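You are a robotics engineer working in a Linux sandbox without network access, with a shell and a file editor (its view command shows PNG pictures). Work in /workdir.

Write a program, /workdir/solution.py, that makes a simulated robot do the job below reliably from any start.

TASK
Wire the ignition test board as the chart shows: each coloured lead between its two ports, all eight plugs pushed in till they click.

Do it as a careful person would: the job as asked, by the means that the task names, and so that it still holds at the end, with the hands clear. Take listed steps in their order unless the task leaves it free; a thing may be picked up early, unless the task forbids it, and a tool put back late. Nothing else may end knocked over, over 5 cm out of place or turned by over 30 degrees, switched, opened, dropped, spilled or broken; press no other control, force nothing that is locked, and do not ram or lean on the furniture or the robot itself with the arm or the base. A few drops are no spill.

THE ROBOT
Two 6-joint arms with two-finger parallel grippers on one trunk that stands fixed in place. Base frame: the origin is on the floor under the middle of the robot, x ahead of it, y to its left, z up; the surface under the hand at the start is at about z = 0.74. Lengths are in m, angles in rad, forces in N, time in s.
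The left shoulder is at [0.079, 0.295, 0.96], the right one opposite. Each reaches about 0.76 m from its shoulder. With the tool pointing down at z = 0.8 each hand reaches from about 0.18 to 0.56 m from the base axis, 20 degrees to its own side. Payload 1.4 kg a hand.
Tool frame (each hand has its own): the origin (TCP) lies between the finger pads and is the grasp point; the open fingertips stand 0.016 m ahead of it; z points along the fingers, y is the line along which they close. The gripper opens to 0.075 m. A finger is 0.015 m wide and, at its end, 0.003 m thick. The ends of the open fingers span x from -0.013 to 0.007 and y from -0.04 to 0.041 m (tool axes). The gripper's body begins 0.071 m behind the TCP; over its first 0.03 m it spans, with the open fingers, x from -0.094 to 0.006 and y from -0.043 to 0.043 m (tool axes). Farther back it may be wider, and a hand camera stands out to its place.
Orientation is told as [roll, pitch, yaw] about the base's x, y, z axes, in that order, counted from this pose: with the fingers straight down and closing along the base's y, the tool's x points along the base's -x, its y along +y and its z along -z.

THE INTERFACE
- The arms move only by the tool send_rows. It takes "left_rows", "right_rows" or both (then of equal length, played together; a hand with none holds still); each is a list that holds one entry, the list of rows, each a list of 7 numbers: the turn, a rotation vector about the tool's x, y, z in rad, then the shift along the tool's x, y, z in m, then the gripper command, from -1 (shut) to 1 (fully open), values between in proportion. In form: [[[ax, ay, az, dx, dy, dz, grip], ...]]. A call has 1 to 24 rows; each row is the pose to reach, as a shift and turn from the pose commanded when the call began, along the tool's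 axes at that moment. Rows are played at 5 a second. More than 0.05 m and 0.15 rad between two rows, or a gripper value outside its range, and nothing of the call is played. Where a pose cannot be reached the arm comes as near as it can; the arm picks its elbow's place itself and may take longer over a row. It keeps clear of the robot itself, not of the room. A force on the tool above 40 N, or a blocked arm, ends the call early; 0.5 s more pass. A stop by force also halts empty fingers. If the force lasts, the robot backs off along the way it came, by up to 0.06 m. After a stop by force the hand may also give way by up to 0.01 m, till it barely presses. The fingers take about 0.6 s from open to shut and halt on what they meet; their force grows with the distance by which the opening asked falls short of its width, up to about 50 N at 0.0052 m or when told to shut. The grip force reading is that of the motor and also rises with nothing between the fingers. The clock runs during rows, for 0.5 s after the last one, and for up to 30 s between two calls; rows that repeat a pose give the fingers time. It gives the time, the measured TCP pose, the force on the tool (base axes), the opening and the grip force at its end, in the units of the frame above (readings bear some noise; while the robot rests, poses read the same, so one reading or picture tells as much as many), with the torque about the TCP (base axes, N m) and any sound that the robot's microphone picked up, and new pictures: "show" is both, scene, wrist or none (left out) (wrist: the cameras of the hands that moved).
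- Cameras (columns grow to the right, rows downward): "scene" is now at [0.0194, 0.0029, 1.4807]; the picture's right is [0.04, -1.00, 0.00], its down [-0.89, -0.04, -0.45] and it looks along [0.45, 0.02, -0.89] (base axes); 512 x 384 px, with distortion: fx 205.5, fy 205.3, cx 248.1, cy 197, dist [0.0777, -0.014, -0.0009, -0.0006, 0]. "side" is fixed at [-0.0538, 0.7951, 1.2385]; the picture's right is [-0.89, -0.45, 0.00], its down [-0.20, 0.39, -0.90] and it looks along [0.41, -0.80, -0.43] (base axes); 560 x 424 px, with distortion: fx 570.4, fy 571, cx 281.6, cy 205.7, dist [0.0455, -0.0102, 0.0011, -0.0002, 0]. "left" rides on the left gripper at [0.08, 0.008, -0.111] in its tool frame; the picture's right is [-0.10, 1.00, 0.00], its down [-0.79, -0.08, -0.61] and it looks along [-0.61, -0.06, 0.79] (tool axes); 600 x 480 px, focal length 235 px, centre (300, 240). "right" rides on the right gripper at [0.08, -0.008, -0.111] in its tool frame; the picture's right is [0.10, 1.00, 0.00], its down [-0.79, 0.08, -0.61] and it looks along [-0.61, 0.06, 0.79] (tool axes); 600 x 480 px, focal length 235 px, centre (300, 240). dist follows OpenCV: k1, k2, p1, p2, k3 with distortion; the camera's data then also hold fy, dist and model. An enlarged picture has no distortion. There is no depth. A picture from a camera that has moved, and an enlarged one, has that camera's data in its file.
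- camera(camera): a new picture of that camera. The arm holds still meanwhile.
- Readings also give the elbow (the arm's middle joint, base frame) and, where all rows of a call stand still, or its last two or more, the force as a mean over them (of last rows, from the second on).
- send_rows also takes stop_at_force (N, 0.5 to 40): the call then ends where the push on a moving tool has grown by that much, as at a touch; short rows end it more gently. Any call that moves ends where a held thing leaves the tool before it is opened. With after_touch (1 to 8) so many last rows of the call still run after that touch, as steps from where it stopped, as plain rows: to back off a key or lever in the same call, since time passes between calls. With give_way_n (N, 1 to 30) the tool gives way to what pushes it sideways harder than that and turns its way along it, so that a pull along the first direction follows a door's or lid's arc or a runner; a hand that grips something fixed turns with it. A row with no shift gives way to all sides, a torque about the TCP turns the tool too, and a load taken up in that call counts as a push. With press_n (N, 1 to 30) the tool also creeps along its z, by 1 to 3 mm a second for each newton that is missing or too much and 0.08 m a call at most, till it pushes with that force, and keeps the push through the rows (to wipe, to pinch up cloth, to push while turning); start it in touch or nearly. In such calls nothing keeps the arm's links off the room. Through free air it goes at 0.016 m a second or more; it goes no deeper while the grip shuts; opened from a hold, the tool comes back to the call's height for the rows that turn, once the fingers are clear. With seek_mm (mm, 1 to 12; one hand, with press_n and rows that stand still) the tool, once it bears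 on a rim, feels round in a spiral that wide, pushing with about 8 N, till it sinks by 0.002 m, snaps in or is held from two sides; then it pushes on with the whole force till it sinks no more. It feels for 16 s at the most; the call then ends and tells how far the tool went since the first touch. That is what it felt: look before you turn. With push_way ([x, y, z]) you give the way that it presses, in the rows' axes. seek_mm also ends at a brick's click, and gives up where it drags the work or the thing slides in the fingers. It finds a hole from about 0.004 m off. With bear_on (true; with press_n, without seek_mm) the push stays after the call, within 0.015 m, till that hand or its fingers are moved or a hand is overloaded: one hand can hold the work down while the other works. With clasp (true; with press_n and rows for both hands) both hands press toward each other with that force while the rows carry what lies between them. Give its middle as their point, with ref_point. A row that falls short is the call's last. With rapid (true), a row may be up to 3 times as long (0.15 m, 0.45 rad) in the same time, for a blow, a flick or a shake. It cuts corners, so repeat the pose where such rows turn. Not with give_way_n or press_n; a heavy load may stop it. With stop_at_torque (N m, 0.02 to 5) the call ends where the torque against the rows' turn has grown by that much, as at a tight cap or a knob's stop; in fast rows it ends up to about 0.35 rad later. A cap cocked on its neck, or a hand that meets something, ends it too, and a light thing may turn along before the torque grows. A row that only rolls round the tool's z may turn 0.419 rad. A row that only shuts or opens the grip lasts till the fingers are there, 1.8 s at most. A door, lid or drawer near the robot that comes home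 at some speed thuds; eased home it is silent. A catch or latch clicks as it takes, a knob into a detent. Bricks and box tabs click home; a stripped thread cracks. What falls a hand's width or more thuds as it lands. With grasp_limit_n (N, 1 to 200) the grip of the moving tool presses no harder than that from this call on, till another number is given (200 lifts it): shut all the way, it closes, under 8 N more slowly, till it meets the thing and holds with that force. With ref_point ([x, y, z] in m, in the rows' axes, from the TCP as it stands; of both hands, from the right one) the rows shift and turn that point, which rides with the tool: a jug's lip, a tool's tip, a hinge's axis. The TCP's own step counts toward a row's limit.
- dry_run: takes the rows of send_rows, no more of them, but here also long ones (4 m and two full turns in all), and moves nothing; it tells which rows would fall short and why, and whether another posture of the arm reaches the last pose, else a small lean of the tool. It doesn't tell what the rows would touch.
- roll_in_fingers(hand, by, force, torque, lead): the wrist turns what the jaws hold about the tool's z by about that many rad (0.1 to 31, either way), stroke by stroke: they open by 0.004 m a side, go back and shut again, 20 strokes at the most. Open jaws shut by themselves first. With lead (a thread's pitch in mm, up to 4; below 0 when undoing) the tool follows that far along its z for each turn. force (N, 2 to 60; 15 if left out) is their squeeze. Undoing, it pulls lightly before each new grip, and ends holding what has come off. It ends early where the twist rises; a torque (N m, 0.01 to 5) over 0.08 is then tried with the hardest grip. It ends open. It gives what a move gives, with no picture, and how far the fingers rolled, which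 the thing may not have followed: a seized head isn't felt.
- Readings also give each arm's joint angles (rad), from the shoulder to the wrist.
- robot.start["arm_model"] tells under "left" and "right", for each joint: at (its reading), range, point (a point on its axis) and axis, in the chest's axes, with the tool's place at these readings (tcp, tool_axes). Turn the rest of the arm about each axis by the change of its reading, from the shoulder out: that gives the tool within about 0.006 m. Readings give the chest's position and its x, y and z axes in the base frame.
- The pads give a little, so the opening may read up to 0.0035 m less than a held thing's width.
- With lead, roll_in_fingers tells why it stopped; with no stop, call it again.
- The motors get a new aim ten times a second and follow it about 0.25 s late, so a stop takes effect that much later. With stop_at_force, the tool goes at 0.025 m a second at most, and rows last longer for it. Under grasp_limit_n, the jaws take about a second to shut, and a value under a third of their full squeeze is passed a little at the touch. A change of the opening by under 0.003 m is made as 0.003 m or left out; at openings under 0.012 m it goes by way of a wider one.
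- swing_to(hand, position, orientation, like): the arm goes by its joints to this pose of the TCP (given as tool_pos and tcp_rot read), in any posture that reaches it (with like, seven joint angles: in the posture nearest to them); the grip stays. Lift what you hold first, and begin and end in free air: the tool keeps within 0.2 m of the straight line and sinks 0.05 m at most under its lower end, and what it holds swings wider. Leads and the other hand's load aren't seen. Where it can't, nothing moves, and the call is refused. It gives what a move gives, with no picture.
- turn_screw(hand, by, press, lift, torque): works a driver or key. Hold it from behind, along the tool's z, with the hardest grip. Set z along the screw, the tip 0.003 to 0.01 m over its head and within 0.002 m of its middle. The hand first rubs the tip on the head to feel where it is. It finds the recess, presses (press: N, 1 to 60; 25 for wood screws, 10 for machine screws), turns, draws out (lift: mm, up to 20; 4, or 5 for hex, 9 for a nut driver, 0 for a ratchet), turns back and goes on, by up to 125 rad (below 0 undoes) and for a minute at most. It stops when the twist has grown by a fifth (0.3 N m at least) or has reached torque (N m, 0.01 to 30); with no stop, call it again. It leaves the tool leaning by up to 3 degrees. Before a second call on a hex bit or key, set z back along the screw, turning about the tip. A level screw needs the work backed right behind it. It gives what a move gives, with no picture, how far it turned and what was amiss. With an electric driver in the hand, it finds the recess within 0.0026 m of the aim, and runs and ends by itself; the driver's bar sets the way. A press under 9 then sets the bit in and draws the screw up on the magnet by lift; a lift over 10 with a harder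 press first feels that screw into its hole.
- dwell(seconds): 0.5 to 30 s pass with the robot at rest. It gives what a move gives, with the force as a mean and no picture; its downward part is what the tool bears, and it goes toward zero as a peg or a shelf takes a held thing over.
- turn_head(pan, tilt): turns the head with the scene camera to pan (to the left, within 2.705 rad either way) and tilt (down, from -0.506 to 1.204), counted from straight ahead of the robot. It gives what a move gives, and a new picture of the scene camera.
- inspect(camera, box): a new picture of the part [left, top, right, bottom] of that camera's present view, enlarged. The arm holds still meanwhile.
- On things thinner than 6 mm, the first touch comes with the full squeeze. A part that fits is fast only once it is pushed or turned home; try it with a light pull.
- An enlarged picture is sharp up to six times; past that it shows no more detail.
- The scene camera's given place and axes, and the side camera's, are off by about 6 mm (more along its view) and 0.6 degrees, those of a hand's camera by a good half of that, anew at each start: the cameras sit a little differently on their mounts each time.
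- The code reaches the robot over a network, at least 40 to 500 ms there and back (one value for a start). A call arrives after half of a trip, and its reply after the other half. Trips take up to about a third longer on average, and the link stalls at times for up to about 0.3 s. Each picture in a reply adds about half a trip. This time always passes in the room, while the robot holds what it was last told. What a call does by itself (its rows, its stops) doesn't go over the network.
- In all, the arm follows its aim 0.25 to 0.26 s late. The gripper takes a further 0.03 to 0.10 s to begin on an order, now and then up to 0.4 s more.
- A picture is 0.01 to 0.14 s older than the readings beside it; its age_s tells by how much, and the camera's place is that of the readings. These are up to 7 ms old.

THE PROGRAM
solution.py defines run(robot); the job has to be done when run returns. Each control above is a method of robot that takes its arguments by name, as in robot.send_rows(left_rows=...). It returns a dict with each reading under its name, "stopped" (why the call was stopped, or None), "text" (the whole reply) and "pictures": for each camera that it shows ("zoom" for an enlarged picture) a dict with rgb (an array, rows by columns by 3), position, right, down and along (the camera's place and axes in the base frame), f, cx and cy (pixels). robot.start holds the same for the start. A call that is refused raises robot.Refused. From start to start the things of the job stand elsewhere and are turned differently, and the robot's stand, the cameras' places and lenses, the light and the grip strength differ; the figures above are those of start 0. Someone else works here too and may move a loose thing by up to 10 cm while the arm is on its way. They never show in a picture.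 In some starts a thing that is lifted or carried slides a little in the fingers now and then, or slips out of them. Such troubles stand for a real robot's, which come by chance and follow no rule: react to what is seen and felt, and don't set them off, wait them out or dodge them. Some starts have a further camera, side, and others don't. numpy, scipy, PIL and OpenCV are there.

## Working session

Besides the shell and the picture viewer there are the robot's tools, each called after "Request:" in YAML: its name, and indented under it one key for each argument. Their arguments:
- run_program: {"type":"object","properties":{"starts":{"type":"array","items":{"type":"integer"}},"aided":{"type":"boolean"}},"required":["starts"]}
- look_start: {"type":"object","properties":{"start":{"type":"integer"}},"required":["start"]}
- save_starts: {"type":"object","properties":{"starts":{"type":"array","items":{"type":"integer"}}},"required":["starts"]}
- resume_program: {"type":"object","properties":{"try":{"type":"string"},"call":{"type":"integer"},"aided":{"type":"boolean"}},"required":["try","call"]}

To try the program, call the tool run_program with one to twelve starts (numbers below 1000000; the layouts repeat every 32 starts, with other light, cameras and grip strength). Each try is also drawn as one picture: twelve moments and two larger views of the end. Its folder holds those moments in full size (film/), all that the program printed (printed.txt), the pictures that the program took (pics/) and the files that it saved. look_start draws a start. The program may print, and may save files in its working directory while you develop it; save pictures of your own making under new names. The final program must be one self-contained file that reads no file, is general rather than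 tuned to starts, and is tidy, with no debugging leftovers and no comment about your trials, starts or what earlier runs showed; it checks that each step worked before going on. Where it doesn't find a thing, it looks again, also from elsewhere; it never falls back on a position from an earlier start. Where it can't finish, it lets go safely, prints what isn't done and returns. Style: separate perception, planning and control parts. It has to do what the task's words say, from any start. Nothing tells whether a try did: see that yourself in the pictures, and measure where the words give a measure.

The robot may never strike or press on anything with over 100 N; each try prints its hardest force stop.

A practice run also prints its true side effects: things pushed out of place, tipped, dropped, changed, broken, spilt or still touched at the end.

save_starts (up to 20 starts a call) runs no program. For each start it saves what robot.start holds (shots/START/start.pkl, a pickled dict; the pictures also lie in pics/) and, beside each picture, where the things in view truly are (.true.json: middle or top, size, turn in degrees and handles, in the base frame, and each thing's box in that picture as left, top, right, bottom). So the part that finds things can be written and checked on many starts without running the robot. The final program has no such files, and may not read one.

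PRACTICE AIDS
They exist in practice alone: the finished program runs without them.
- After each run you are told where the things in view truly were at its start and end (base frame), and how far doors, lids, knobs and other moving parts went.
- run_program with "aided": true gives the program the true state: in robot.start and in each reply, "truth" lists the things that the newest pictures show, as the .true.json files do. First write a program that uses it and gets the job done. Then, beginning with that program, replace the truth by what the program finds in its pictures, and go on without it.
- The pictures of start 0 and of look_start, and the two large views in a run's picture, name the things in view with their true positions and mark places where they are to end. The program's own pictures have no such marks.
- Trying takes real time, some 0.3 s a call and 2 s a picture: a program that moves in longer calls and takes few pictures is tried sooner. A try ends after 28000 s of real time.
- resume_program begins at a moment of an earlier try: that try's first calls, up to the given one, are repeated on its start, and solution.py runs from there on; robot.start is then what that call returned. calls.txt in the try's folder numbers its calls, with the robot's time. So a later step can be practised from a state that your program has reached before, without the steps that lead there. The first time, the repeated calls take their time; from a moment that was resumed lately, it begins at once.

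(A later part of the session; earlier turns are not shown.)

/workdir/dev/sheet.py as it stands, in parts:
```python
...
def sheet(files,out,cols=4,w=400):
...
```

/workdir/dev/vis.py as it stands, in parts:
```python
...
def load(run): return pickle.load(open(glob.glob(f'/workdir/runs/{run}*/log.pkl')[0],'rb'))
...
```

Request:
run_program:
  starts: [2,6,8,9,12,19,23,25]
  aided: true

```text
start 2: the program ran to its end; ended at 5 s after 8 calls; force stops 0; side effects: none; picture: runs/014_start2/film.png
truly, at the start (base frame, m): red lead middle [0.363, 0.132, 0.742]; red bullet plug middle [0.39, 0.329, 0.746], turned -5.0 degrees; red bullet plug middle [0.336, -0.065, 0.746], turned 170.0 degrees; white lead middle [0.356, 0.011, 0.747]; white bullet plug middle [0.324, 0.167, 0.746], turned -170.0 degrees; white bullet plug middle [0.392, -0.143, 0.746], turned 19.0 degrees; yellow lead middle [0.407, 0.104, 0.744]; yellow bullet plug middle [0.427, 0.302, 0.746], turned 177.0 degrees; yellow bullet plug middle [0.347, -0.082, 0.746], turned -18.0 degrees; green lead middle [0.446, -0.021, 0.742]; green bullet plug middle [0.453, 0.138, 0.746], turned -1.0 degrees; green bullet plug middle [0.439, -0.18, 0.746], turned 9.0 degrees; thrust washer middle [0.382, 0.4, 0.748], turned 90.0 degrees; blue work t-shirt middle [0.518, -0.357, 0.783], its own corners (two of the hem, then the upper outer ends) [[0.635, -0.391, 0.742], [0.565, -0.25, 0.742], [0.514, -0.279, 0.749], [0.543, -0.399, 0.741]], the middle of its top edge [0.451, -0.253, 0.745], 12% lying open; case dowel middle [0.44, 0.4, 0.754], turned 90.0 degrees; thrust washer middle [0.382, 0.45, 0.748], turned 90.0 degrees
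truly, at the end (base frame, m): red lead middle [0.363, 0.132, 0.742]; red bullet plug middle [0.39, 0.329, 0.746], turned -5.0 degrees; red bullet plug middle [0.336, -0.065, 0.746], turned 170.0 degrees; white lead middle [0.356, 0.011, 0.747]; white bullet plug middle [0.324, 0.167, 0.746], turned -170.0 degrees; white bullet plug middle [0.392, -0.143, 0.746], turned 19.0 degrees; yellow lead middle [0.407, 0.104, 0.744]; yellow bullet plug middle [0.427, 0.302, 0.746], turned 177.0 degrees; yellow bullet plug middle [0.347, -0.082, 0.746], turned -18.0 degrees; green lead middle [0.446, -0.021, 0.742]; green bullet plug middle [0.453, 0.138, 0.746], turned -1.0 degrees; green bullet plug middle [0.439, -0.18, 0.746], turned 9.0 degrees; thrust washer middle [0.382, 0.45, 0.748], turned 90.0 degrees; thrust washer middle [0.382, 0.4, 0.748], turned 90.0 degrees; case dowel middle [0.44, 0.45, 0.754], turned 90.0 degrees; case dowel middle [0.44, 0.4, 0.754], turned 90.0 degrees
[0.524 0.076 0.78 ] 0.6770607

start 6: the program ran to its end; ended at 5 s after 8 calls; force stops 0; side effects: none; picture: runs/014_start6/film.png
truly, at the start (base frame, m): red lead middle [0.324, 0.008, 0.742]; red bullet plug middle [0.343, 0.206, 0.746], turned 1.0 degrees; red bullet plug middle [0.306, -0.191, 0.746], turned 174.0 degrees; white lead middle [0.331, -0.097, 0.743]; white bullet plug middle [0.314, 0.059, 0.746], turned -172.0 degrees; white bullet plug middle [0.324, -0.256, 0.746], turned -4.0 degrees; yellow lead middle [0.371, -0.071, 0.742]; yellow bullet plug middle [0.348, 0.125, 0.746], turned 18.0 degrees; yellow bullet plug middle [0.36, -0.27, 0.746], turned 124.0 degrees; green lead middle [0.381, -0.027, 0.744]; green bullet plug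 middle [0.392, 0.132, 0.746], turned 173.0 degrees; green bullet plug middle [0.355, -0.182, 0.746], turned -9.0 degrees; thrust washer middle [0.332, 0.3, 0.748], turned 90.0 degrees; case dowel middle [0.39, 0.3, 0.754], turned 90.0 degrees; countershaft middle [0.5, 0.295, 0.795], turned 90.0 degrees; shift drum middle [0.45, 0.345, 0.791], turned 90.0 degrees
truly, at the end (base frame, m): red lead middle [0.324, 0.008, 0.742]; red bullet plug middle [0.343, 0.206, 0.746], turned 1.0 degrees; red bullet plug middle [0.306, -0.191, 0.746], turned 174.0 degrees; white lead middle [0.331, -0.097, 0.743]; white bullet plug middle [0.314, 0.059, 0.746], turned -172.0 degrees; white bullet plug middle [0.324, -0.256, 0.746], turned -4.0 degrees; yellow lead middle [0.371, -0.071, 0.742]; yellow bullet plug middle [0.348, 0.125, 0.746], turned 18.0 degrees; yellow bullet plug middle [0.36, -0.27, 0.746], turned 124.0 degrees; green lead middle [0.381, -0.027, 0.744]; green bullet plug middle [0.392, 0.132, 0.746], turned 173.0 degrees; green bullet plug middle [0.355, -0.182, 0.746], turned -9.0 degrees; purple marked gear middle [0.32, 0.56, 0.748], turned 90.0 degrees; thrust washer middle [0.332, 0.35, 0.748], turned 90.0 degrees; case dowel middle [0.39, 0.35, 0.754], turned 90.0 degrees; blue work t-shirt middle [0.469, -0.457, 0.783], its own corners (two of the hem, then the upper outer ends) [[0.585, -0.491, 0.742], [0.515, -0.349, 0.742], [0.464, -0.379, 0.749], [0.493, -0.499, 0.741]], the middle of its top edge [0.401, -0.353, 0.745], 12% lying open
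[ 0.476 -0.032  0.78 ] 0.67953897

start 8: the program ran to its end; ended at 5 s after 8 calls; force stops 0; side effects: none; picture: runs/014_start8/film.png
truly, at the start (base frame, m): red lead middle [0.238, 0.089, 0.743]; red bullet plug middle [0.272, 0.285, 0.746], turned 169.0 degrees; red bullet plug middle [0.226, -0.108, 0.746], turned 5.0 degrees; white lead middle [0.242, 0.067, 0.746]; white bullet plug middle [0.22, 0.223, 0.746], turned -167.0 degrees; white bullet plug middle [0.24, -0.091, 0.746], turned -3.0 degrees; yellow lead middle [0.283, 0.042, 0.742]; yellow bullet plug middle [0.291, 0.241, 0.746], turned 172.0 degrees; yellow bullet plug middle [0.274, -0.156, 0.746], turned 172.0 degrees; green lead middle [0.334, 0.022, 0.742]; green bullet plug middle [0.338, 0.181, 0.746], turned 0.0 degrees; green bullet plug middle [0.331, -0.137, 0.746], turned 10.0 degrees; countershaft middle [0.45, 0.395, 0.795], turned 90.0 degrees; case dowel middle [0.34, 0.4, 0.754], turned 90.0 degrees; thrust washer middle [0.282, 0.4, 0.748], turned 90.0 degrees; shift drum middle [0.4, 0.445, 0.791], turned 90.0 degrees
truly, at the end (base frame, m): red lead middle [0.238, 0.089, 0.743]; red bullet plug middle [0.272, 0.285, 0.746], turned 169.0 degrees; red bullet plug middle [0.226, -0.108, 0.746], turned 5.0 degrees; white lead middle [0.242, 0.067, 0.746]; white bullet plug middle [0.22, 0.223, 0.746], turned -167.0 degrees; white bullet plug middle [0.24, -0.091, 0.746], turned -3.0 degrees; yellow lead middle [0.283, 0.042, 0.742]; yellow bullet plug middle [0.291, 0.241, 0.746], turned 172.0 degrees; yellow bullet plug middle [0.274, -0.156, 0.746], turned 172.0 degrees; green lead middle [0.334, 0.022, 0.742]; green bullet plug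 middle [0.338, 0.181, 0.746], turned 0.0 degrees; green bullet plug middle [0.331, -0.137, 0.746], turned 10.0 degrees; shift drum middle [0.4, 0.445, 0.791], turned 90.0 degrees; thrust washer middle [0.282, 0.45, 0.748], turned 90.0 degrees; case dowel middle [0.34, 0.45, 0.754], turned 90.0 degrees; thrust washer middle [0.282, 0.4, 0.748], turned 90.0 degrees
[0.424 0.052 0.78 ] 0.6790627

start 9: the program ran to its end; ended at 5 s after 8 calls; force stops 0; side effects: none; picture: runs/014_start9/film.png
truly, at the start (base frame, m): red lead middle [0.336, 0.005, 0.742]; red bullet plug middle [0.326, 0.204, 0.746], turned 11.0 degrees; red bullet plug middle [0.345, -0.194, 0.746], turned -178.0 degrees; white lead middle [0.384, 0.009, 0.744]; white bullet plug middle [0.383, 0.166, 0.746], turned 171.0 degrees; white bullet plug middle [0.423, -0.143, 0.746], turned 27.0 degrees; yellow lead middle [0.398, -0.081, 0.742]; yellow bullet plug middle [0.421, 0.116, 0.746], turned 7.0 degrees; yellow bullet plug middle [0.386, -0.279, 0.746], turned 5.0 degrees; green lead middle [0.452, -0.043, 0.742]; green bullet plug middle [0.456, 0.116, 0.746], turned 0.0 degrees; green bullet plug middle [0.449, -0.202, 0.746], turned 13.0 degrees; thrust washer middle [0.382, 0.3, 0.748], turned 90.0 degrees; case dowel middle [0.44, 0.3, 0.754], turned 90.0 degrees; thrust washer middle [0.382, 0.35, 0.748], turned 90.0 degrees; case dowel middle [0.44, 0.35, 0.754], turned 90.0 degrees
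truly, at the end (base frame, m): red lead middle [0.336, 0.005, 0.742]; red bullet plug middle [0.326, 0.204, 0.746], turned 11.0 degrees; red bullet plug middle [0.345, -0.194, 0.746], turned -178.0 degrees; white lead middle [0.384, 0.009, 0.744]; white bullet plug middle [0.383, 0.166, 0.746], turned 171.0 degrees; white bullet plug middle [0.423, -0.143, 0.746], turned 27.0 degrees; yellow lead middle [0.398, -0.081, 0.742]; yellow bullet plug middle [0.421, 0.116, 0.746], turned 7.0 degrees; yellow bullet plug middle [0.386, -0.279, 0.746], turned 5.0 degrees; green lead middle [0.452, -0.043, 0.742]; green bullet plug middle [0.456, 0.116, 0.746], turned 0.0 degrees; green bullet plug middle [0.449, -0.202, 0.746], turned 13.0 degrees; purple marked gear middle [0.37, 0.56, 0.748], turned 90.0 degrees; thrust washer middle [0.382, 0.35, 0.748], turned 90.0 degrees; thrust washer middle [0.382, 0.3, 0.748], turned 90.0 degrees; case dowel middle [0.44, 0.35, 0.754], turned 90.0 degrees
[ 0.524 -0.024  0.78 ] 0.6764835

start 12: the program ran to its end; ended at 7 s after 8 calls; force stops 0; side effects: none; picture: runs/014_start12/film.png
truly, at the start (base frame, m): red lead middle [0.363, 0.132, 0.742]; red bullet plug middle [0.374, 0.331, 0.746], turned -2.0 degrees; red bullet plug middle [0.353, -0.067, 0.746], turned 177.0 degrees; white lead middle [0.378, 0.115, 0.744]; white bullet plug middle [0.306, 0.253, 0.746], turned -145.0 degrees; white bullet plug middle [0.415, -0.04, 0.746], turned 10.0 degrees; yellow lead middle [0.423, 0.032, 0.742]; yellow bullet plug middle [0.424, 0.231, 0.746], turned 176.0 degrees; yellow bullet plug middle [0.423, -0.167, 0.746], turned 176.0 degrees; green lead middle [0.46, 0.032, 0.742]; green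 bullet plug middle [0.464, 0.191, 0.746], turned 0.0 degrees; green bullet plug middle [0.455, -0.126, 0.746], turned 10.0 degrees; thrust washer middle [0.382, 0.4, 0.748], turned 90.0 degrees; case dowel middle [0.44, 0.4, 0.754], turned 90.0 degrees; thrust washer middle [0.382, 0.45, 0.748], turned 90.0 degrees; countershaft middle [0.55, 0.395, 0.795], turned 90.0 degrees
truly, at the end (base frame, m): red lead middle [0.363, 0.132, 0.742]; red bullet plug middle [0.374, 0.331, 0.746], turned -2.0 degrees; red bullet plug middle [0.353, -0.067, 0.746], turned 177.0 degrees; white lead middle [0.378, 0.115, 0.744]; white bullet plug middle [0.306, 0.253, 0.746], turned -145.0 degrees; white bullet plug middle [0.415, -0.04, 0.746], turned 10.0 degrees; yellow lead middle [0.423, 0.032, 0.742]; yellow bullet plug middle [0.424, 0.231, 0.746], turned 176.0 degrees; yellow bullet plug middle [0.423, -0.167, 0.746], turned 176.0 degrees; green lead middle [0.46, 0.032, 0.742]; green bullet plug middle [0.464, 0.191, 0.746], turned 0.0 degrees; green bullet plug middle [0.455, -0.126, 0.746], turned 10.0 degrees; thrust washer middle [0.382, 0.45, 0.748], turned 90.0 degrees; thrust washer middle [0.382, 0.4, 0.748], turned 90.0 degrees; case dowel middle [0.44, 0.45, 0.754], turned 90.0 degrees; case dowel middle [0.44, 0.4, 0.754], turned 90.0 degrees
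[0.516 0.064 0.78 ] 0.6858267

start 19: the program ran to its end; ended at 6 s after 8 calls; force stops 0; side effects: none; picture: runs/014_start19/film.png
truly, at the start (base frame, m): red lead middle [0.341, 0.004, 0.742]; red bullet plug middle [0.34, 0.203, 0.746], turned 8.0 degrees; red bullet plug middle [0.34, -0.195, 0.746], turned 179.0 degrees; white lead middle [0.373, 0.14, 0.742]; white bullet plug middle [0.349, 0.297, 0.746], turned -173.0 degrees; white bullet plug middle [0.398, -0.018, 0.746], turned 16.0 degrees; yellow lead middle [0.413, 0.005, 0.742]; yellow bullet plug middle [0.412, 0.204, 0.746], turned 178.0 degrees; yellow bullet plug middle [0.414, -0.194, 0.746], turned 162.0 degrees; green lead middle [0.448, -0.007, 0.742]; green bullet plug middle [0.447, 0.152, 0.746], turned 2.0 degrees; green bullet plug middle [0.449, -0.166, 0.746], turned 12.0 degrees; thrust washer middle [0.382, 0.35, 0.748], turned 90.0 degrees; case dowel middle [0.44, 0.35, 0.754], turned 90.0 degrees; thrust washer middle [0.382, 0.4, 0.748], turned 90.0 degrees; case dowel middle [0.44, 0.4, 0.754], turned 90.0 degrees
truly, at the end (base frame, m): red lead middle [0.341, 0.004, 0.742]; red bullet plug middle [0.34, 0.203, 0.746], turned 8.0 degrees; red bullet plug middle [0.34, -0.195, 0.746], turned 179.0 degrees; white lead middle [0.373, 0.14, 0.742]; white bullet plug middle [0.349, 0.297, 0.746], turned -173.0 degrees; white bullet plug middle [0.398, -0.018, 0.746], turned 16.0 degrees; yellow lead middle [0.413, 0.005, 0.742]; yellow bullet plug middle [0.412, 0.204, 0.746], turned 178.0 degrees; yellow bullet plug middle [0.414, -0.194, 0.746], turned 162.0 degrees; green lead middle [0.448, -0.007, 0.742]; green bullet plug middle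 [0.447, 0.152, 0.746], turned 2.0 degrees; green bullet plug middle [0.449, -0.166, 0.746], turned 12.0 degrees; thrust washer middle [0.382, 0.4, 0.748], turned 90.0 degrees; purple marked gear middle [0.37, 0.61, 0.748], turned 90.0 degrees; thrust washer middle [0.382, 0.35, 0.748], turned 90.0 degrees; case dowel middle [0.44, 0.4, 0.754], turned 90.0 degrees
[0.52  0.012 0.78 ] 0.67797726

start 23: the program ran to its end; ended at 7 s after 8 calls; force stops 0; side effects: none; picture: runs/014_start23/film.png
truly, at the start (base frame, m): red lead middle [0.339, 0.101, 0.742]; red bullet plug middle [0.333, 0.3, 0.746], turned 11.0 degrees; red bullet plug middle [0.345, -0.098, 0.746], turned -179.0 degrees; white lead middle [0.377, 0.153, 0.743]; white bullet plug middle [0.357, 0.31, 0.746], turned -174.0 degrees; white bullet plug middle [0.406, -0.003, 0.746], turned 13.0 degrees; yellow lead middle [0.404, 0.188, 0.744]; yellow bullet plug middle [0.43, 0.384, 0.746], turned -178.0 degrees; yellow bullet plug middle [0.363, -0.007, 0.746], turned -5.0 degrees; green lead middle [0.451, 0.075, 0.742]; green bullet plug middle [0.454, 0.234, 0.746], turned 0.0 degrees; green bullet plug middle [0.449, -0.084, 0.746], turned 11.0 degrees; blue work t-shirt middle [0.518, -0.307, 0.783], its own corners (two of the hem, then the upper outer ends) [[0.635, -0.341, 0.742], [0.565, -0.2, 0.742], [0.514, -0.229, 0.749], [0.543, -0.349, 0.741]], the middle of its top edge [0.451, -0.203, 0.745], 12% lying open; thrust washer middle [0.382, 0.45, 0.748], turned 90.0 degrees; case dowel middle [0.44, 0.45, 0.754], turned 90.0 degrees; thrust washer middle [0.382, 0.5, 0.748], turned 90.0 degrees
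truly, at the end (base frame, m): red lead middle [0.339, 0.101, 0.742]; red bullet plug middle [0.333, 0.3, 0.746], turned 11.0 degrees; red bullet plug middle [0.345, -0.098, 0.746], turned -179.0 degrees; white lead middle [0.377, 0.153, 0.743]; white bullet plug middle [0.357, 0.31, 0.746], turned -174.0 degrees; white bullet plug middle [0.406, -0.003, 0.746], turned 13.0 degrees; yellow lead middle [0.404, 0.188, 0.744]; yellow bullet plug middle [0.43, 0.384, 0.746], turned -178.0 degrees; yellow bullet plug middle [0.363, -0.007, 0.746], turned -5.0 degrees; green lead middle [0.451, 0.075, 0.742]; green bullet plug middle [0.454, 0.234, 0.746], turned 0.0 degrees; green bullet plug middle [0.449, -0.084, 0.746], turned 11.0 degrees; thrust washer middle [0.382, 0.5, 0.748], turned 90.0 degrees; thrust washer middle [0.382, 0.45, 0.748], turned 90.0 degrees; case dowel middle [0.44, 0.5, 0.754], turned 90.0 degrees; case dowel middle [0.44, 0.45, 0.754], turned 90.0 degrees
[0.528 0.116 0.78 ] 0.6662714

start 25: the program ran to its end; ended at 5 s after 8 calls; force stops 0; side effects: none; picture: runs/014_start25/film.png
truly, at the start (base frame, m): red lead middle [0.364, -0.013, 0.742]; red bullet plug middle [0.387, 0.181, 0.746], turned 3.0 degrees; red bullet plug middle [0.339, -0.207, 0.746], turned 178.0 degrees; white lead middle [0.346, -0.041, 0.744]; white bullet plug middle [0.306, 0.112, 0.746], turned 20.0 degrees; white bullet plug middle [0.4, -0.19, 0.746], turned -157.0 degrees; yellow lead middle [0.413, -0.107, 0.742]; yellow bullet plug middle [0.427, 0.091, 0.746], turned 171.0 degrees; yellow bullet plug middle [0.396, -0.305, 0.746], turned 171.0 degrees; green lead middle [0.462, -0.09, 0.742]; green bullet plug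 middle [0.464, 0.069, 0.746], turned 0.0 degrees; green bullet plug middle [0.459, -0.249, 0.746], turned 11.0 degrees; purple marked gear middle [0.37, 0.51, 0.748], turned 90.0 degrees; thrust washer middle [0.382, 0.3, 0.748], turned 90.0 degrees; case dowel middle [0.44, 0.3, 0.754], turned 90.0 degrees; thrust washer middle [0.382, 0.25, 0.748], turned 90.0 degrees
truly, at the end (base frame, m): red lead middle [0.364, -0.013, 0.742]; red bullet plug middle [0.387, 0.181, 0.746], turned 3.0 degrees; red bullet plug middle [0.339, -0.207, 0.746], turned 178.0 degrees; white lead middle [0.346, -0.041, 0.744]; white bullet plug middle [0.306, 0.112, 0.746], turned 20.0 degrees; white bullet plug middle [0.4, -0.19, 0.746], turned -157.0 degrees; yellow lead middle [0.413, -0.107, 0.742]; yellow bullet plug middle [0.427, 0.091, 0.746], turned 171.0 degrees; yellow bullet plug middle [0.396, -0.305, 0.746], turned 171.0 degrees; green lead middle [0.462, -0.09, 0.742]; green bullet plug middle [0.464, 0.069, 0.746], turned 0.0 degrees; green bullet plug middle [0.459, -0.249, 0.746], turned 11.0 degrees; purple marked gear middle [0.37, 0.51, 0.748], turned 90.0 degrees; thrust washer middle [0.382, 0.3, 0.748], turned 90.0 degrees; blue work t-shirt middle [0.518, -0.507, 0.783], its own corners (two of the hem, then the upper outer ends) [[0.635, -0.541, 0.742], [0.565, -0.4, 0.742], [0.514, -0.429, 0.749], [0.543, -0.549, 0.741]], the middle of its top edge [0.451, -0.403, 0.745], 12% lying open; case dowel middle [0.44, 0.3, 0.754], turned 90.0 degrees
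[ 0.532 -0.084  0.78 ] 0.6853148
```

```bash
cd /workdir; ls runs
```

```text
003_start2
004_start0
005_start0
006_start0
007_start0
008_start0
009_start0
010_start0
011_start0
012_start0
013_start0
014_start12
014_start19
014_start2
014_start23
014_start25
014_start6
014_start8
014_start9
```

```bash
cd /workdir/dev; cat sheet.py | head -12; cat > t9.py <<'E'
import pickle,glob,sys
from sheet import sheet
tag=sys.argv[1]; out=[]
for d in sorted(glob.glob('../runs/014_*')):
    log=pickle.load(open(d+'/log.pkl','rb'))
    for e in log:
        if e['tag']==tag: out.append((d[12:],list(e['r']['pictures'].values())[0]['rgb']))
sheet(out,f'../pics/{tag}.png',int(sys.argv[2]),int(sys.argv[3]))
E
python3 t9.py chart 4 480; python3 t9.py leads 4 480
```

```text
import sys,glob,os
from PIL import Image,ImageDraw
def sheet(files,out,cols=4,w=400):
    ims=[Image.open(f).convert('RGB') if isinstance(f,str) else Image.fromarray(f[1]) for f in files]
    h=int(w*0.8); rows=(len(ims)+cols-1)//cols
    W=Image.new('RGB',(cols*w,rows*h))
    for i,(f,im) in enumerate(zip(files,ims)):
        k=min(w/im.width,h/im.height); im=im.resize((int(im.width*k),int(im.height*k)),Image.LANCZOS)
        d=ImageDraw.Draw(im); t=os.path.basename(f) if isinstance(f,str) else f[0]
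        d.rectangle([0,0,6*len(t)+6,13],fill=(0,0,0)); d.text((3,1),t,fill=(255,255,0))
        W.paste(im,((i%cols)*w,(i//cols)*h))
    W.save(out)
```

View /workdir/pics/chart.png

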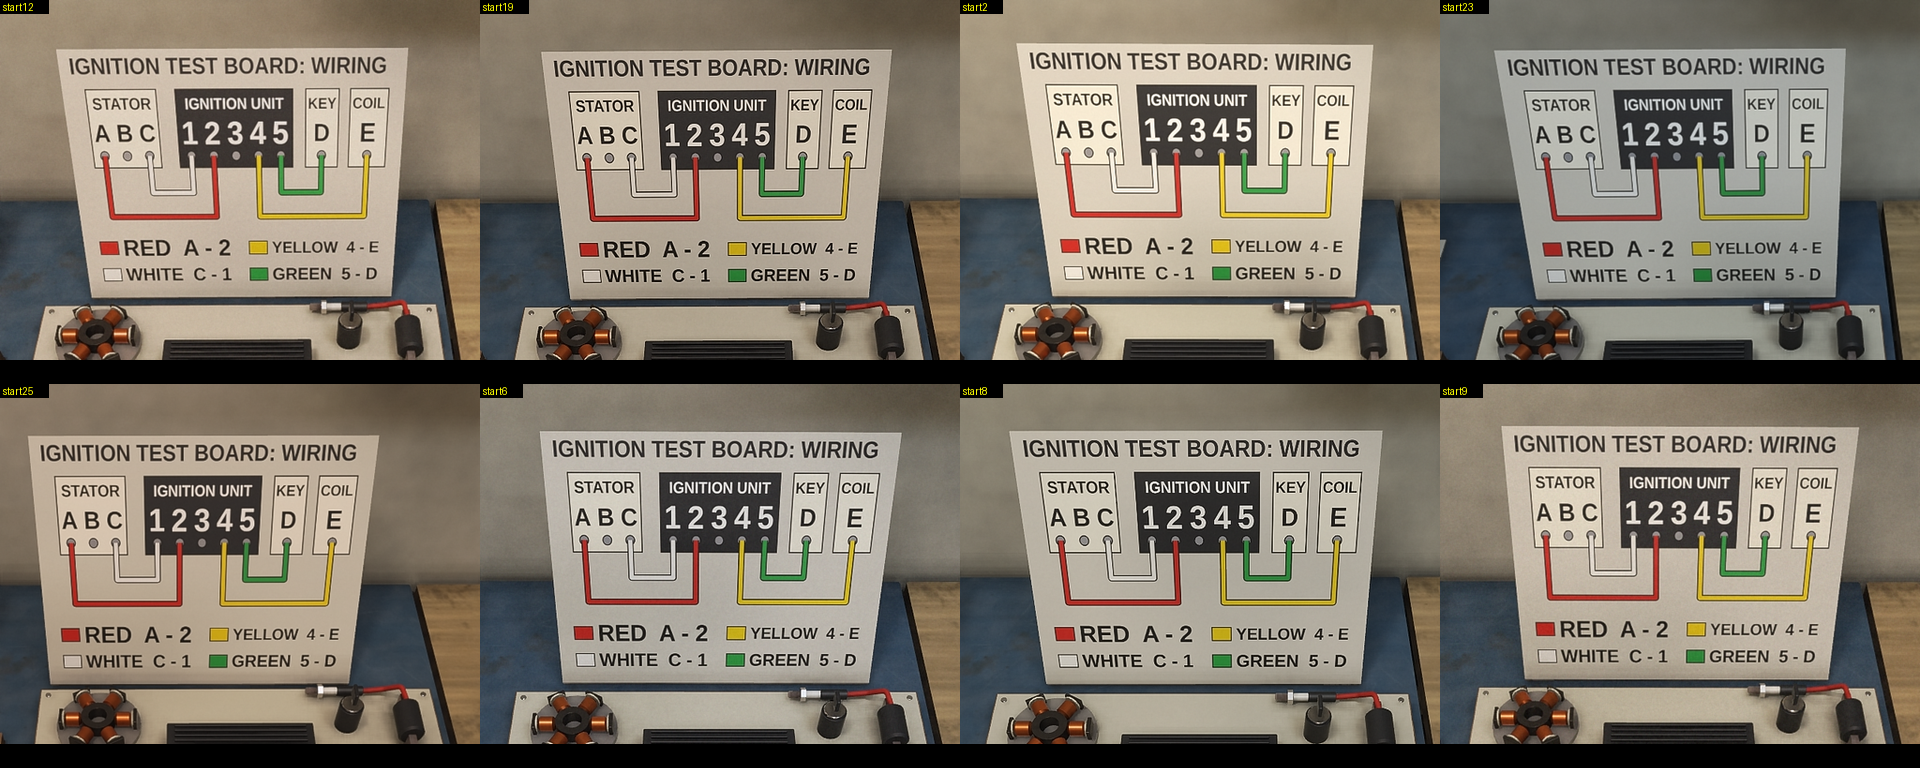

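View /workdir/pics/leads.png

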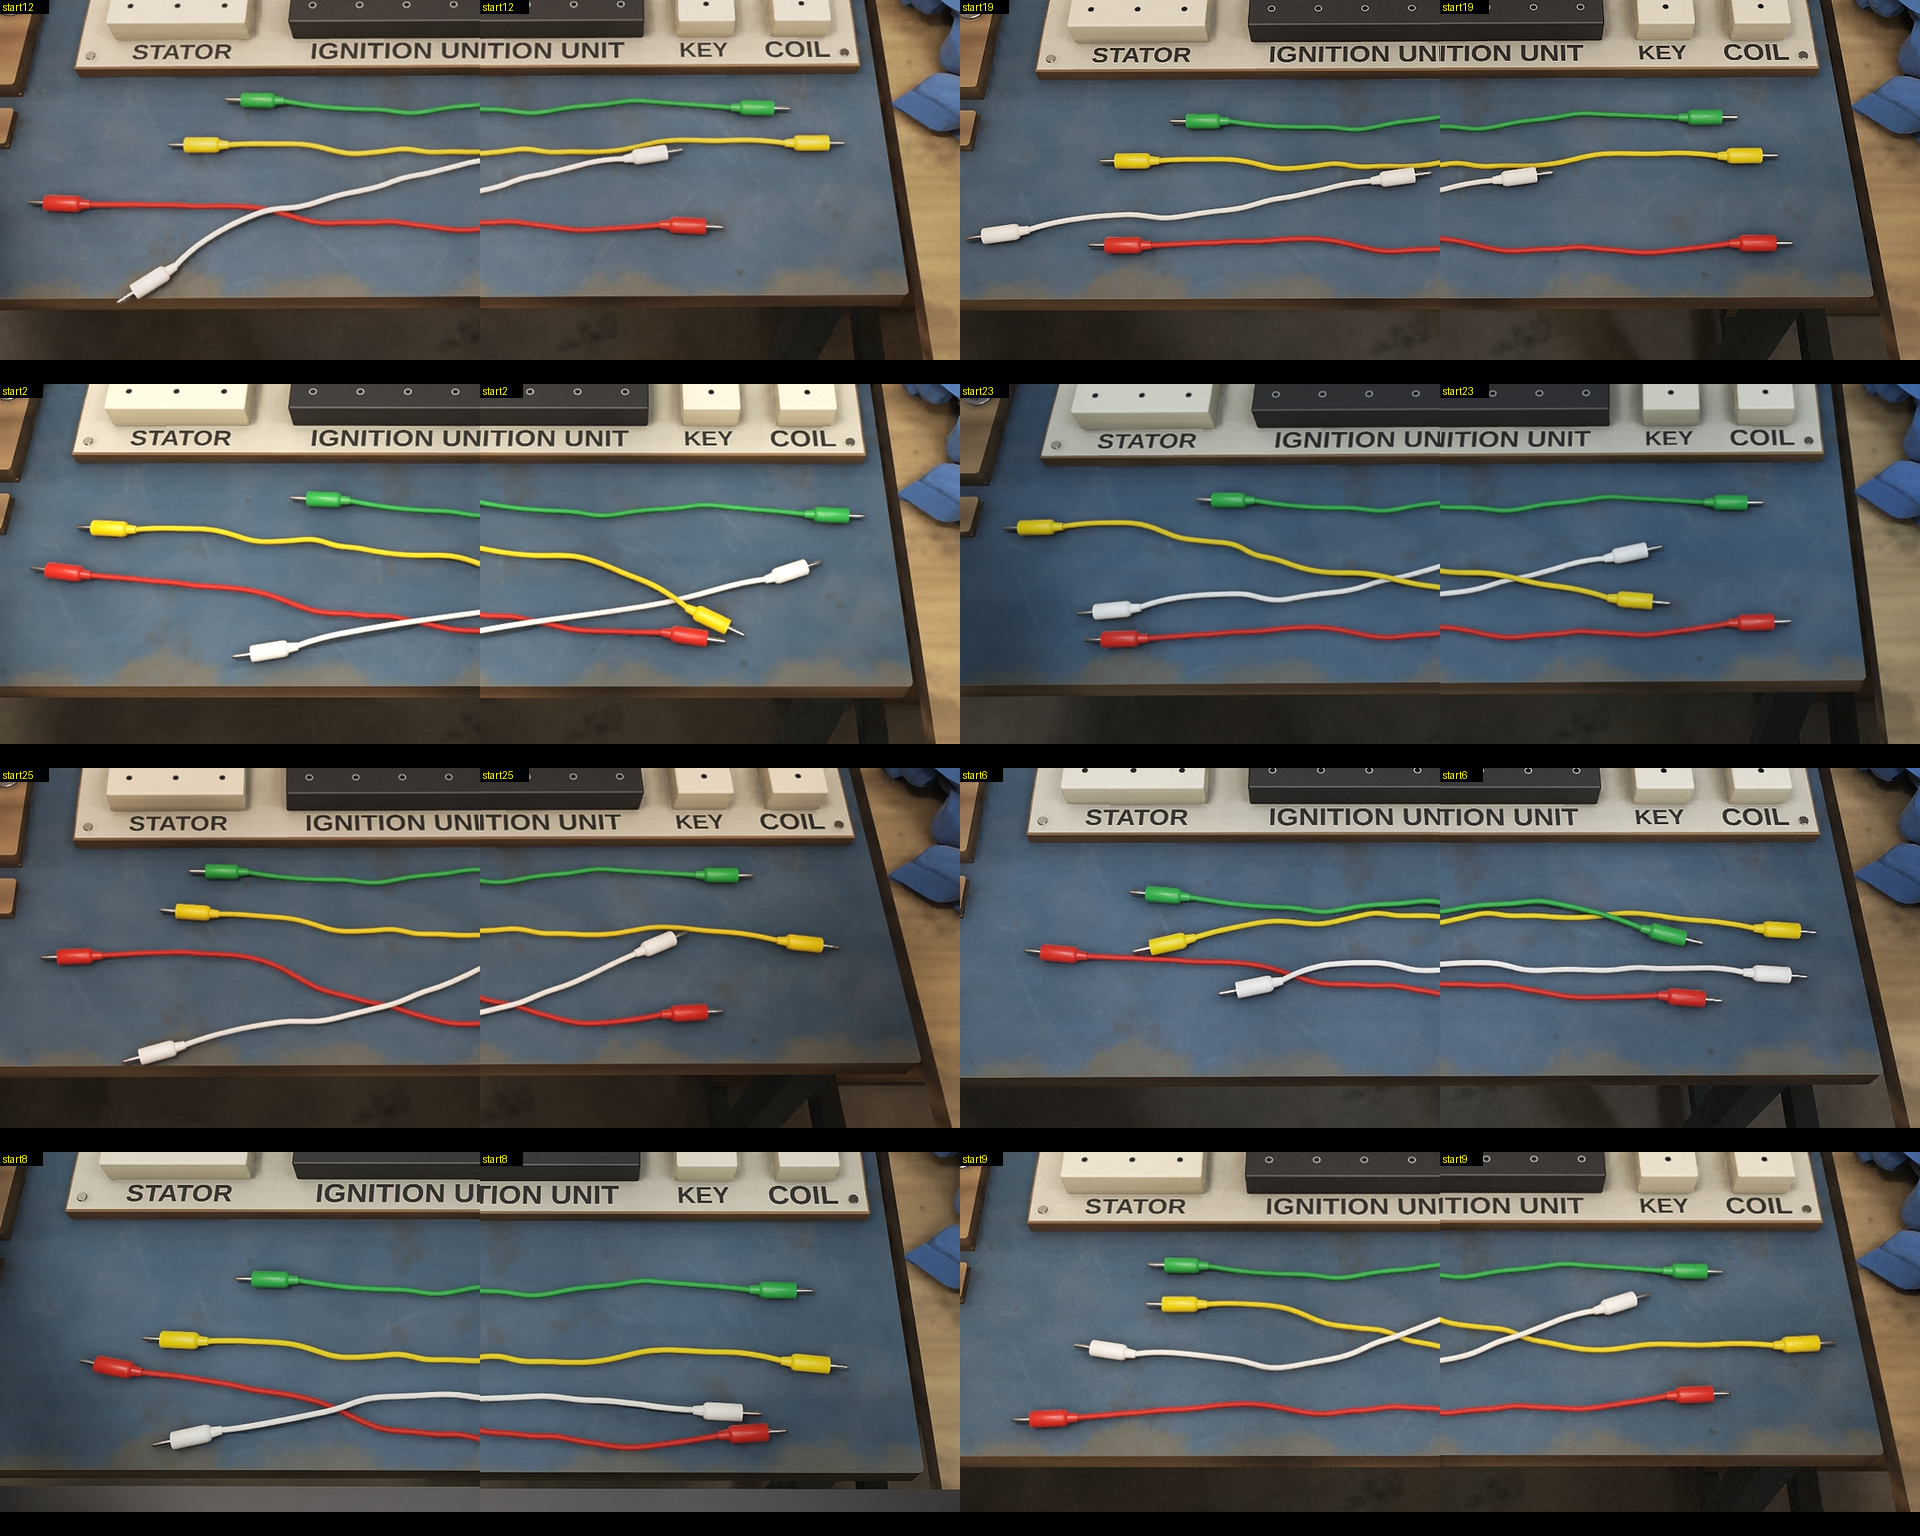

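```bash
cd /workdir; ls runs/012_start0/film | head -30; python3 - <<'E'
import pickle
log=pickle.load(open('/workdir/runs/012_start0/log.pkl','rb'))
for i,e in enumerate(log):
    t=[ (x['centre'],x['tilt']) for x in e['r'].get('truth',[]) if x['name'].startswith('white b')]
    if len(t)==2: print(i,e['tag'],t)
E
```

```text
00_38s.png
01_44s.png
02_54s.png
03_60s.png
04_65s.png
05_70s.png
06_81s.png
07_87s.png
08_92s.png
09_97s.png
10_108s.png
11_109s.png
0 swing [([0.285, 0.215, 0.746], 90), ([0.311, -0.1, 0.746], 90)]
1 swing [([0.285, 0.215, 0.746], 90), ([0.311, -0.1, 0.746], 90)]
2 head [([0.285, 0.215, 0.746], 90), ([0.311, -0.1, 0.746], 90)]
3 scene [([0.285, 0.215, 0.746], 90), ([0.311, -0.1, 0.746], 90)]
4 scene [([0.285, 0.215, 0.746], 90), ([0.311, -0.1, 0.746], 90)]
5 grip [([0.285, 0.215, 0.746], 90), ([0.311, -0.1, 0.746], 90)]
6 move [([0.285, 0.215, 0.746], 90), ([0.311, -0.1, 0.746], 90)]
7 move [([0.285, 0.215, 0.746], 90), ([0.311, -0.1, 0.746], 90)]
8 cam [([0.285, 0.215, 0.746], 90), ([0.311, -0.1, 0.746], 90)]
9 move [([0.285, 0.215, 0.746], 90), ([0.311, -0.1, 0.746], 90)]
10 cam [([0.285, 0.215, 0.746], 90), ([0.311, -0.1, 0.746], 90)]
11 move [([0.285, 0.215, 0.746], 90), ([0.311, -0.1, 0.746], 90)]
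12 cam [([0.285, 0.215, 0.746], 90), ([0.311, -0.1, 0.746], 90)]
13 move [([0.285, 0.215, 0.746], 90), ([0.311, -0.1, 0.746], 90)]
14 grip [([0.294, 0.215, 0.746], 90), ([0.311, -0.1, 0.746], 90)]
15 move [([0.294, 0.215, 0.79], 89), ([0.31, -0.096, 0.746], 90)]
16 move [([0.431, 0.207, 0.822], 3), ([0.319, 0.018, 0.753], 57)]
17 move [([0.43, 0.213, 0.821], 2), ([0.317, 0.021, 0.752], 57)]
18 cam [([0.43, 0.213, 0.821], 2), ([0.317, 0.021, 0.752], 56)]
19 cam [([0.43, 0.213, 0.821], 2), ([0.317, 0.021, 0.752], 56)]
20 move [([0.433, 0.212, 0.815], 2), ([0.317, 0.021, 0.752], 56)]
21 cam [([0.433, 0.212, 0.815], 2), ([0.317, 0.021, 0.752], 56)]
22 move [([0.437, 0.211, 0.809], 2), ([0.317, 0.021, 0.752], 56)]
23 cam [([0.436, 0.211, 0.809], 2), ([0.317, 0.021, 0.752], 56)]
24 move [([0.432, 0.213, 0.805], 1), ([0.317, 0.021, 0.752], 56)]
25 cam [([0.432, 0.213, 0.805], 1), ([0.317, 0.021, 0.752], 56)]
26 move [([0.431, 0.213, 0.805], 1), ([0.317, 0.021, 0.752], 56)]
27 cam [([0.431, 0.213, 0.805], 1), ([0.317, 0.021, 0.752], 56)]
28 move [([0.432, 0.214, 0.806], 1), ([0.317, 0.021, 0.752], 56)]
29 cam [([0.432, 0.214, 0.806], 1), ([0.317, 0.021, 0.752], 56)]
30 zoom [([0.432, 0.214, 0.806], 1), ([0.317, 0.021, 0.752], 56)]
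31 side [([0.432, 0.213, 0.806], 1), ([0.317, 0.021, 0.752], 56)]
32 zoom [([0.432, 0.213, 0.806], 1), ([0.317, 0.021, 0.752], 56)]
33 cam [([0.432, 0.213, 0.806], 1), ([0.317, 0.021, 0.752], 56)]
34 move [([0.435, 0.211, 0.808], 2), ([0.317, 0.021, 0.752], 56)]
35 cam [([0.435, 0.211, 0.808], 2), ([0.317, 0.021, 0.752], 56)]
36 move [([0.434, 0.211, 0.807], 2), ([0.317, 0.021, 0.752], 56)]
37 cam [([0.434, 0.211, 0.807], 2), ([0.317, 0.021, 0.752], 56)]
38 move [([0.434, 0.211, 0.805], 2), ([0.317, 0.021, 0.752], 56)]
39 cam [([0.434, 0.211, 0.805], 2), ([0.317, 0.021, 0.752], 56)]
40 move [([0.433, 0.211, 0.803], 2), ([0.317, 0.021, 0.752], 56)]
41 cam [([0.433, 0.211, 0.803], 2), ([0.317, 0.021, 0.752], 56)]
42 move [([0.433, 0.211, 0.802], 2), ([0.317, 0.021, 0.752], 56)]
43 cam [([0.433, 0.211, 0.802], 2), ([0.317, 0.021, 0.752], 56)]
44 move [([0.433, 0.211, 0.801], 2), ([0.317, 0.021, 0.752], 56)]
45 cam [([0.433, 0.211, 0.801], 2), ([0.317, 0.021, 0.752], 56)]
46 move [([0.433, 0.212, 0.799], 2), ([0.317, 0.021, 0.752], 56)]
47 cam [([0.433, 0.212, 0.799], 2), ([0.317, 0.021, 0.752], 56)]
48 move [([0.433, 0.212, 0.799], 2), ([0.317, 0.021, 0.752], 56)]
49 cam [([0.433, 0.212, 0.799], 2), ([0.317, 0.021, 0.752], 56)]
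50 move [([0.433, 0.212, 0.799], 2), ([0.317, 0.021, 0.752], 56)]
51 cam [([0.433, 0.212, 0.799], 2), ([0.317, 0.021, 0.752], 56)]
52 move [([0.433, 0.212, 0.799], 2), ([0.317, 0.021, 0.752], 56)]
53 cam [([0.433, 0.212, 0.799], 2), ([0.317, 0.021, 0.752], 56)]
54 move [([0.433, 0.212, 0.798], 2), ([0.317, 0.021, 0.752], 56)]
55 cam [([0.433, 0.212, 0.798], 2), ([0.317, 0.021, 0.752], 56)]
56 move [([0.433, 0.212, 0.796], 1), ([0.317, 0.021, 0.752], 56)]
57 cam [([0.433, 0.212, 0.796], 1), ([0.317, 0.021, 0.752], 56)]
58 zoom [([0.433, 0.212, 0.796], 1), ([0.317, 0.021, 0.752], 56)]
59 side [([0.433, 0.212, 0.796], 1), ([0.317, 0.021, 0.752], 56)]
60 move [([0.433, 0.212, 0.795], 0), ([0.317, 0.021, 0.752], 56)]
61 cam [([0.433, 0.212, 0.795], 0), ([0.317, 0.021, 0.752], 56)]
62 move [([0.433, 0.212, 0.792], 0), ([0.317, 0.021, 0.752], 56)]
63 cam [([0.433, 0.212, 0.792], 0), ([0.317, 0.021, 0.752], 56)]
64 move [([0.433, 0.212, 0.792], 0), ([0.317, 0.021, 0.752], 56)]
65 cam [([0.433, 0.212, 0.792], 0), ([0.317, 0.021, 0.752], 56)]
66 move [([0.434, 0.212, 0.791], 2), ([0.317, 0.021, 0.752], 56)]
67 cam [([0.434, 0.212, 0.791], 2), ([0.317, 0.021, 0.752], 56)]
68 move [([0.434, 0.212, 0.791], 2), ([0.317, 0.021, 0.752], 56)]
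69 cam [([0.434, 0.212, 0.791], 2), ([0.317, 0.021, 0.752], 56)]
70 move [([0.434, 0.212, 0.791], 3), ([0.317, 0.021, 0.752], 56)]
71 cam [([0.434, 0.212, 0.791], 3), ([0.317, 0.021, 0.752], 56)]
72 move [([0.434, 0.212, 0.791], 3), ([0.317, 0.021, 0.752], 56)]
73 cam [([0.434, 0.212, 0.791], 3), ([0.317, 0.021, 0.752], 56)]
74 move [([0.434, 0.212, 0.791], 5), ([0.317, 0.021, 0.752], 57)]
75 cam [([0.434, 0.212, 0.791], 5), ([0.316, 0.022, 0.751], 60)]
76 move [([0.434, 0.212, 0.791], 5), ([0.316, 0.022, 0.75], 64)]
77 cam [([0.434, 0.212, 0.791], 5), ([0.316, 0.022, 0.75], 66)]
78 move [([0.434, 0.212, 0.791], 5), ([0.315, 0.024, 0.75], 63)]
79 cam [([0.434, 0.212, 0.791], 5), ([0.316, 0.023, 0.75], 63)]
80 move [([0.435, 0.211, 0.791], 6), ([0.316, 0.022, 0.75], 65)]
81 cam [([0.435, 0.211, 0.791], 6), ([0.316, 0.022, 0.75], 65)]
82 move [([0.435, 0.211, 0.791], 6), ([0.316, 0.021, 0.75], 66)]
83 cam [([0.435, 0.211, 0.791], 6), ([0.315, 0.022, 0.75], 66)]
84 move [([0.435, 0.211, 0.791], 6), ([0.315, 0.022, 0.75], 66)]
85 cam [([0.435, 0.211, 0.791], 6), ([0.315, 0.021, 0.75], 64)]
86 move [([0.435, 0.211, 0.791], 7), ([0.314, 0.021, 0.75], 65)]
87 cam [([0.435, 0.211, 0.791], 7), ([0.314, 0.021, 0.75], 67)]
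88 zoom [([0.435, 0.211, 0.791], 7), ([0.314, 0.021, 0.75], 65)]
89 side [([0.435, 0.211, 0.791], 7), ([0.314, 0.023, 0.75], 66)]
90 move [([0.435, 0.211, 0.791], 7), ([0.313, 0.023, 0.75], 66)]
91 cam [([0.435, 0.211, 0.791], 7), ([0.313, 0.026, 0.75], 65)]
92 move [([0.435, 0.211, 0.791], 7), ([0.313, 0.026, 0.75], 66)]
93 cam [([0.435, 0.211, 0.791], 7), ([0.312, 0.025, 0.75], 66)]
94 move [([0.435, 0.211, 0.791], 7), ([0.312, 0.024, 0.75], 65)]
95 cam [([0.435, 0.211, 0.791], 7), ([0.312, 0.024, 0.75], 65)]
96 move [([0.435, 0.211, 0.791], 7), ([0.312, 0.024, 0.75], 65)]
97 cam [([0.435, 0.211, 0.791], 7), ([0.312, 0.024, 0.75], 65)]
98 move [([0.435, 0.211, 0.791], 6), ([0.312, 0.024, 0.75], 65)]
99 cam [([0.435, 0.211, 0.791], 6), ([0.312, 0.024, 0.75], 65)]
100 move [([0.435, 0.211, 0.791], 6), ([0.312, 0.023, 0.75], 64)]
101 cam [([0.435, 0.211, 0.791], 6), ([0.312, 0.024, 0.75], 66)]
102 move [([0.434, 0.212, 0.791], 5), ([0.312, 0.023, 0.75], 67)]
103 cam [([0.434, 0.212, 0.791], 5), ([0.312, 0.023, 0.75], 66)]
104 move [([0.434, 0.212, 0.791], 5), ([0.312, 0.023, 0.75], 66)]
105 cam [([0.434, 0.212, 0.791], 5), ([0.312, 0.023, 0.75], 65)]
106 move [([0.434, 0.212, 0.791], 5), ([0.312, 0.024, 0.75], 65)]
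107 cam [([0.434, 0.212, 0.791], 5), ([0.312, 0.024, 0.75], 65)]
108 move [([0.434, 0.212, 0.792], 4), ([0.312, 0.023, 0.75], 64)]
109 cam [([0.434, 0.212, 0.792], 4), ([0.312, 0.024, 0.75], 65)]
110 side [([0.434, 0.212, 0.792], 4), ([0.312, 0.026, 0.75], 65)]
```

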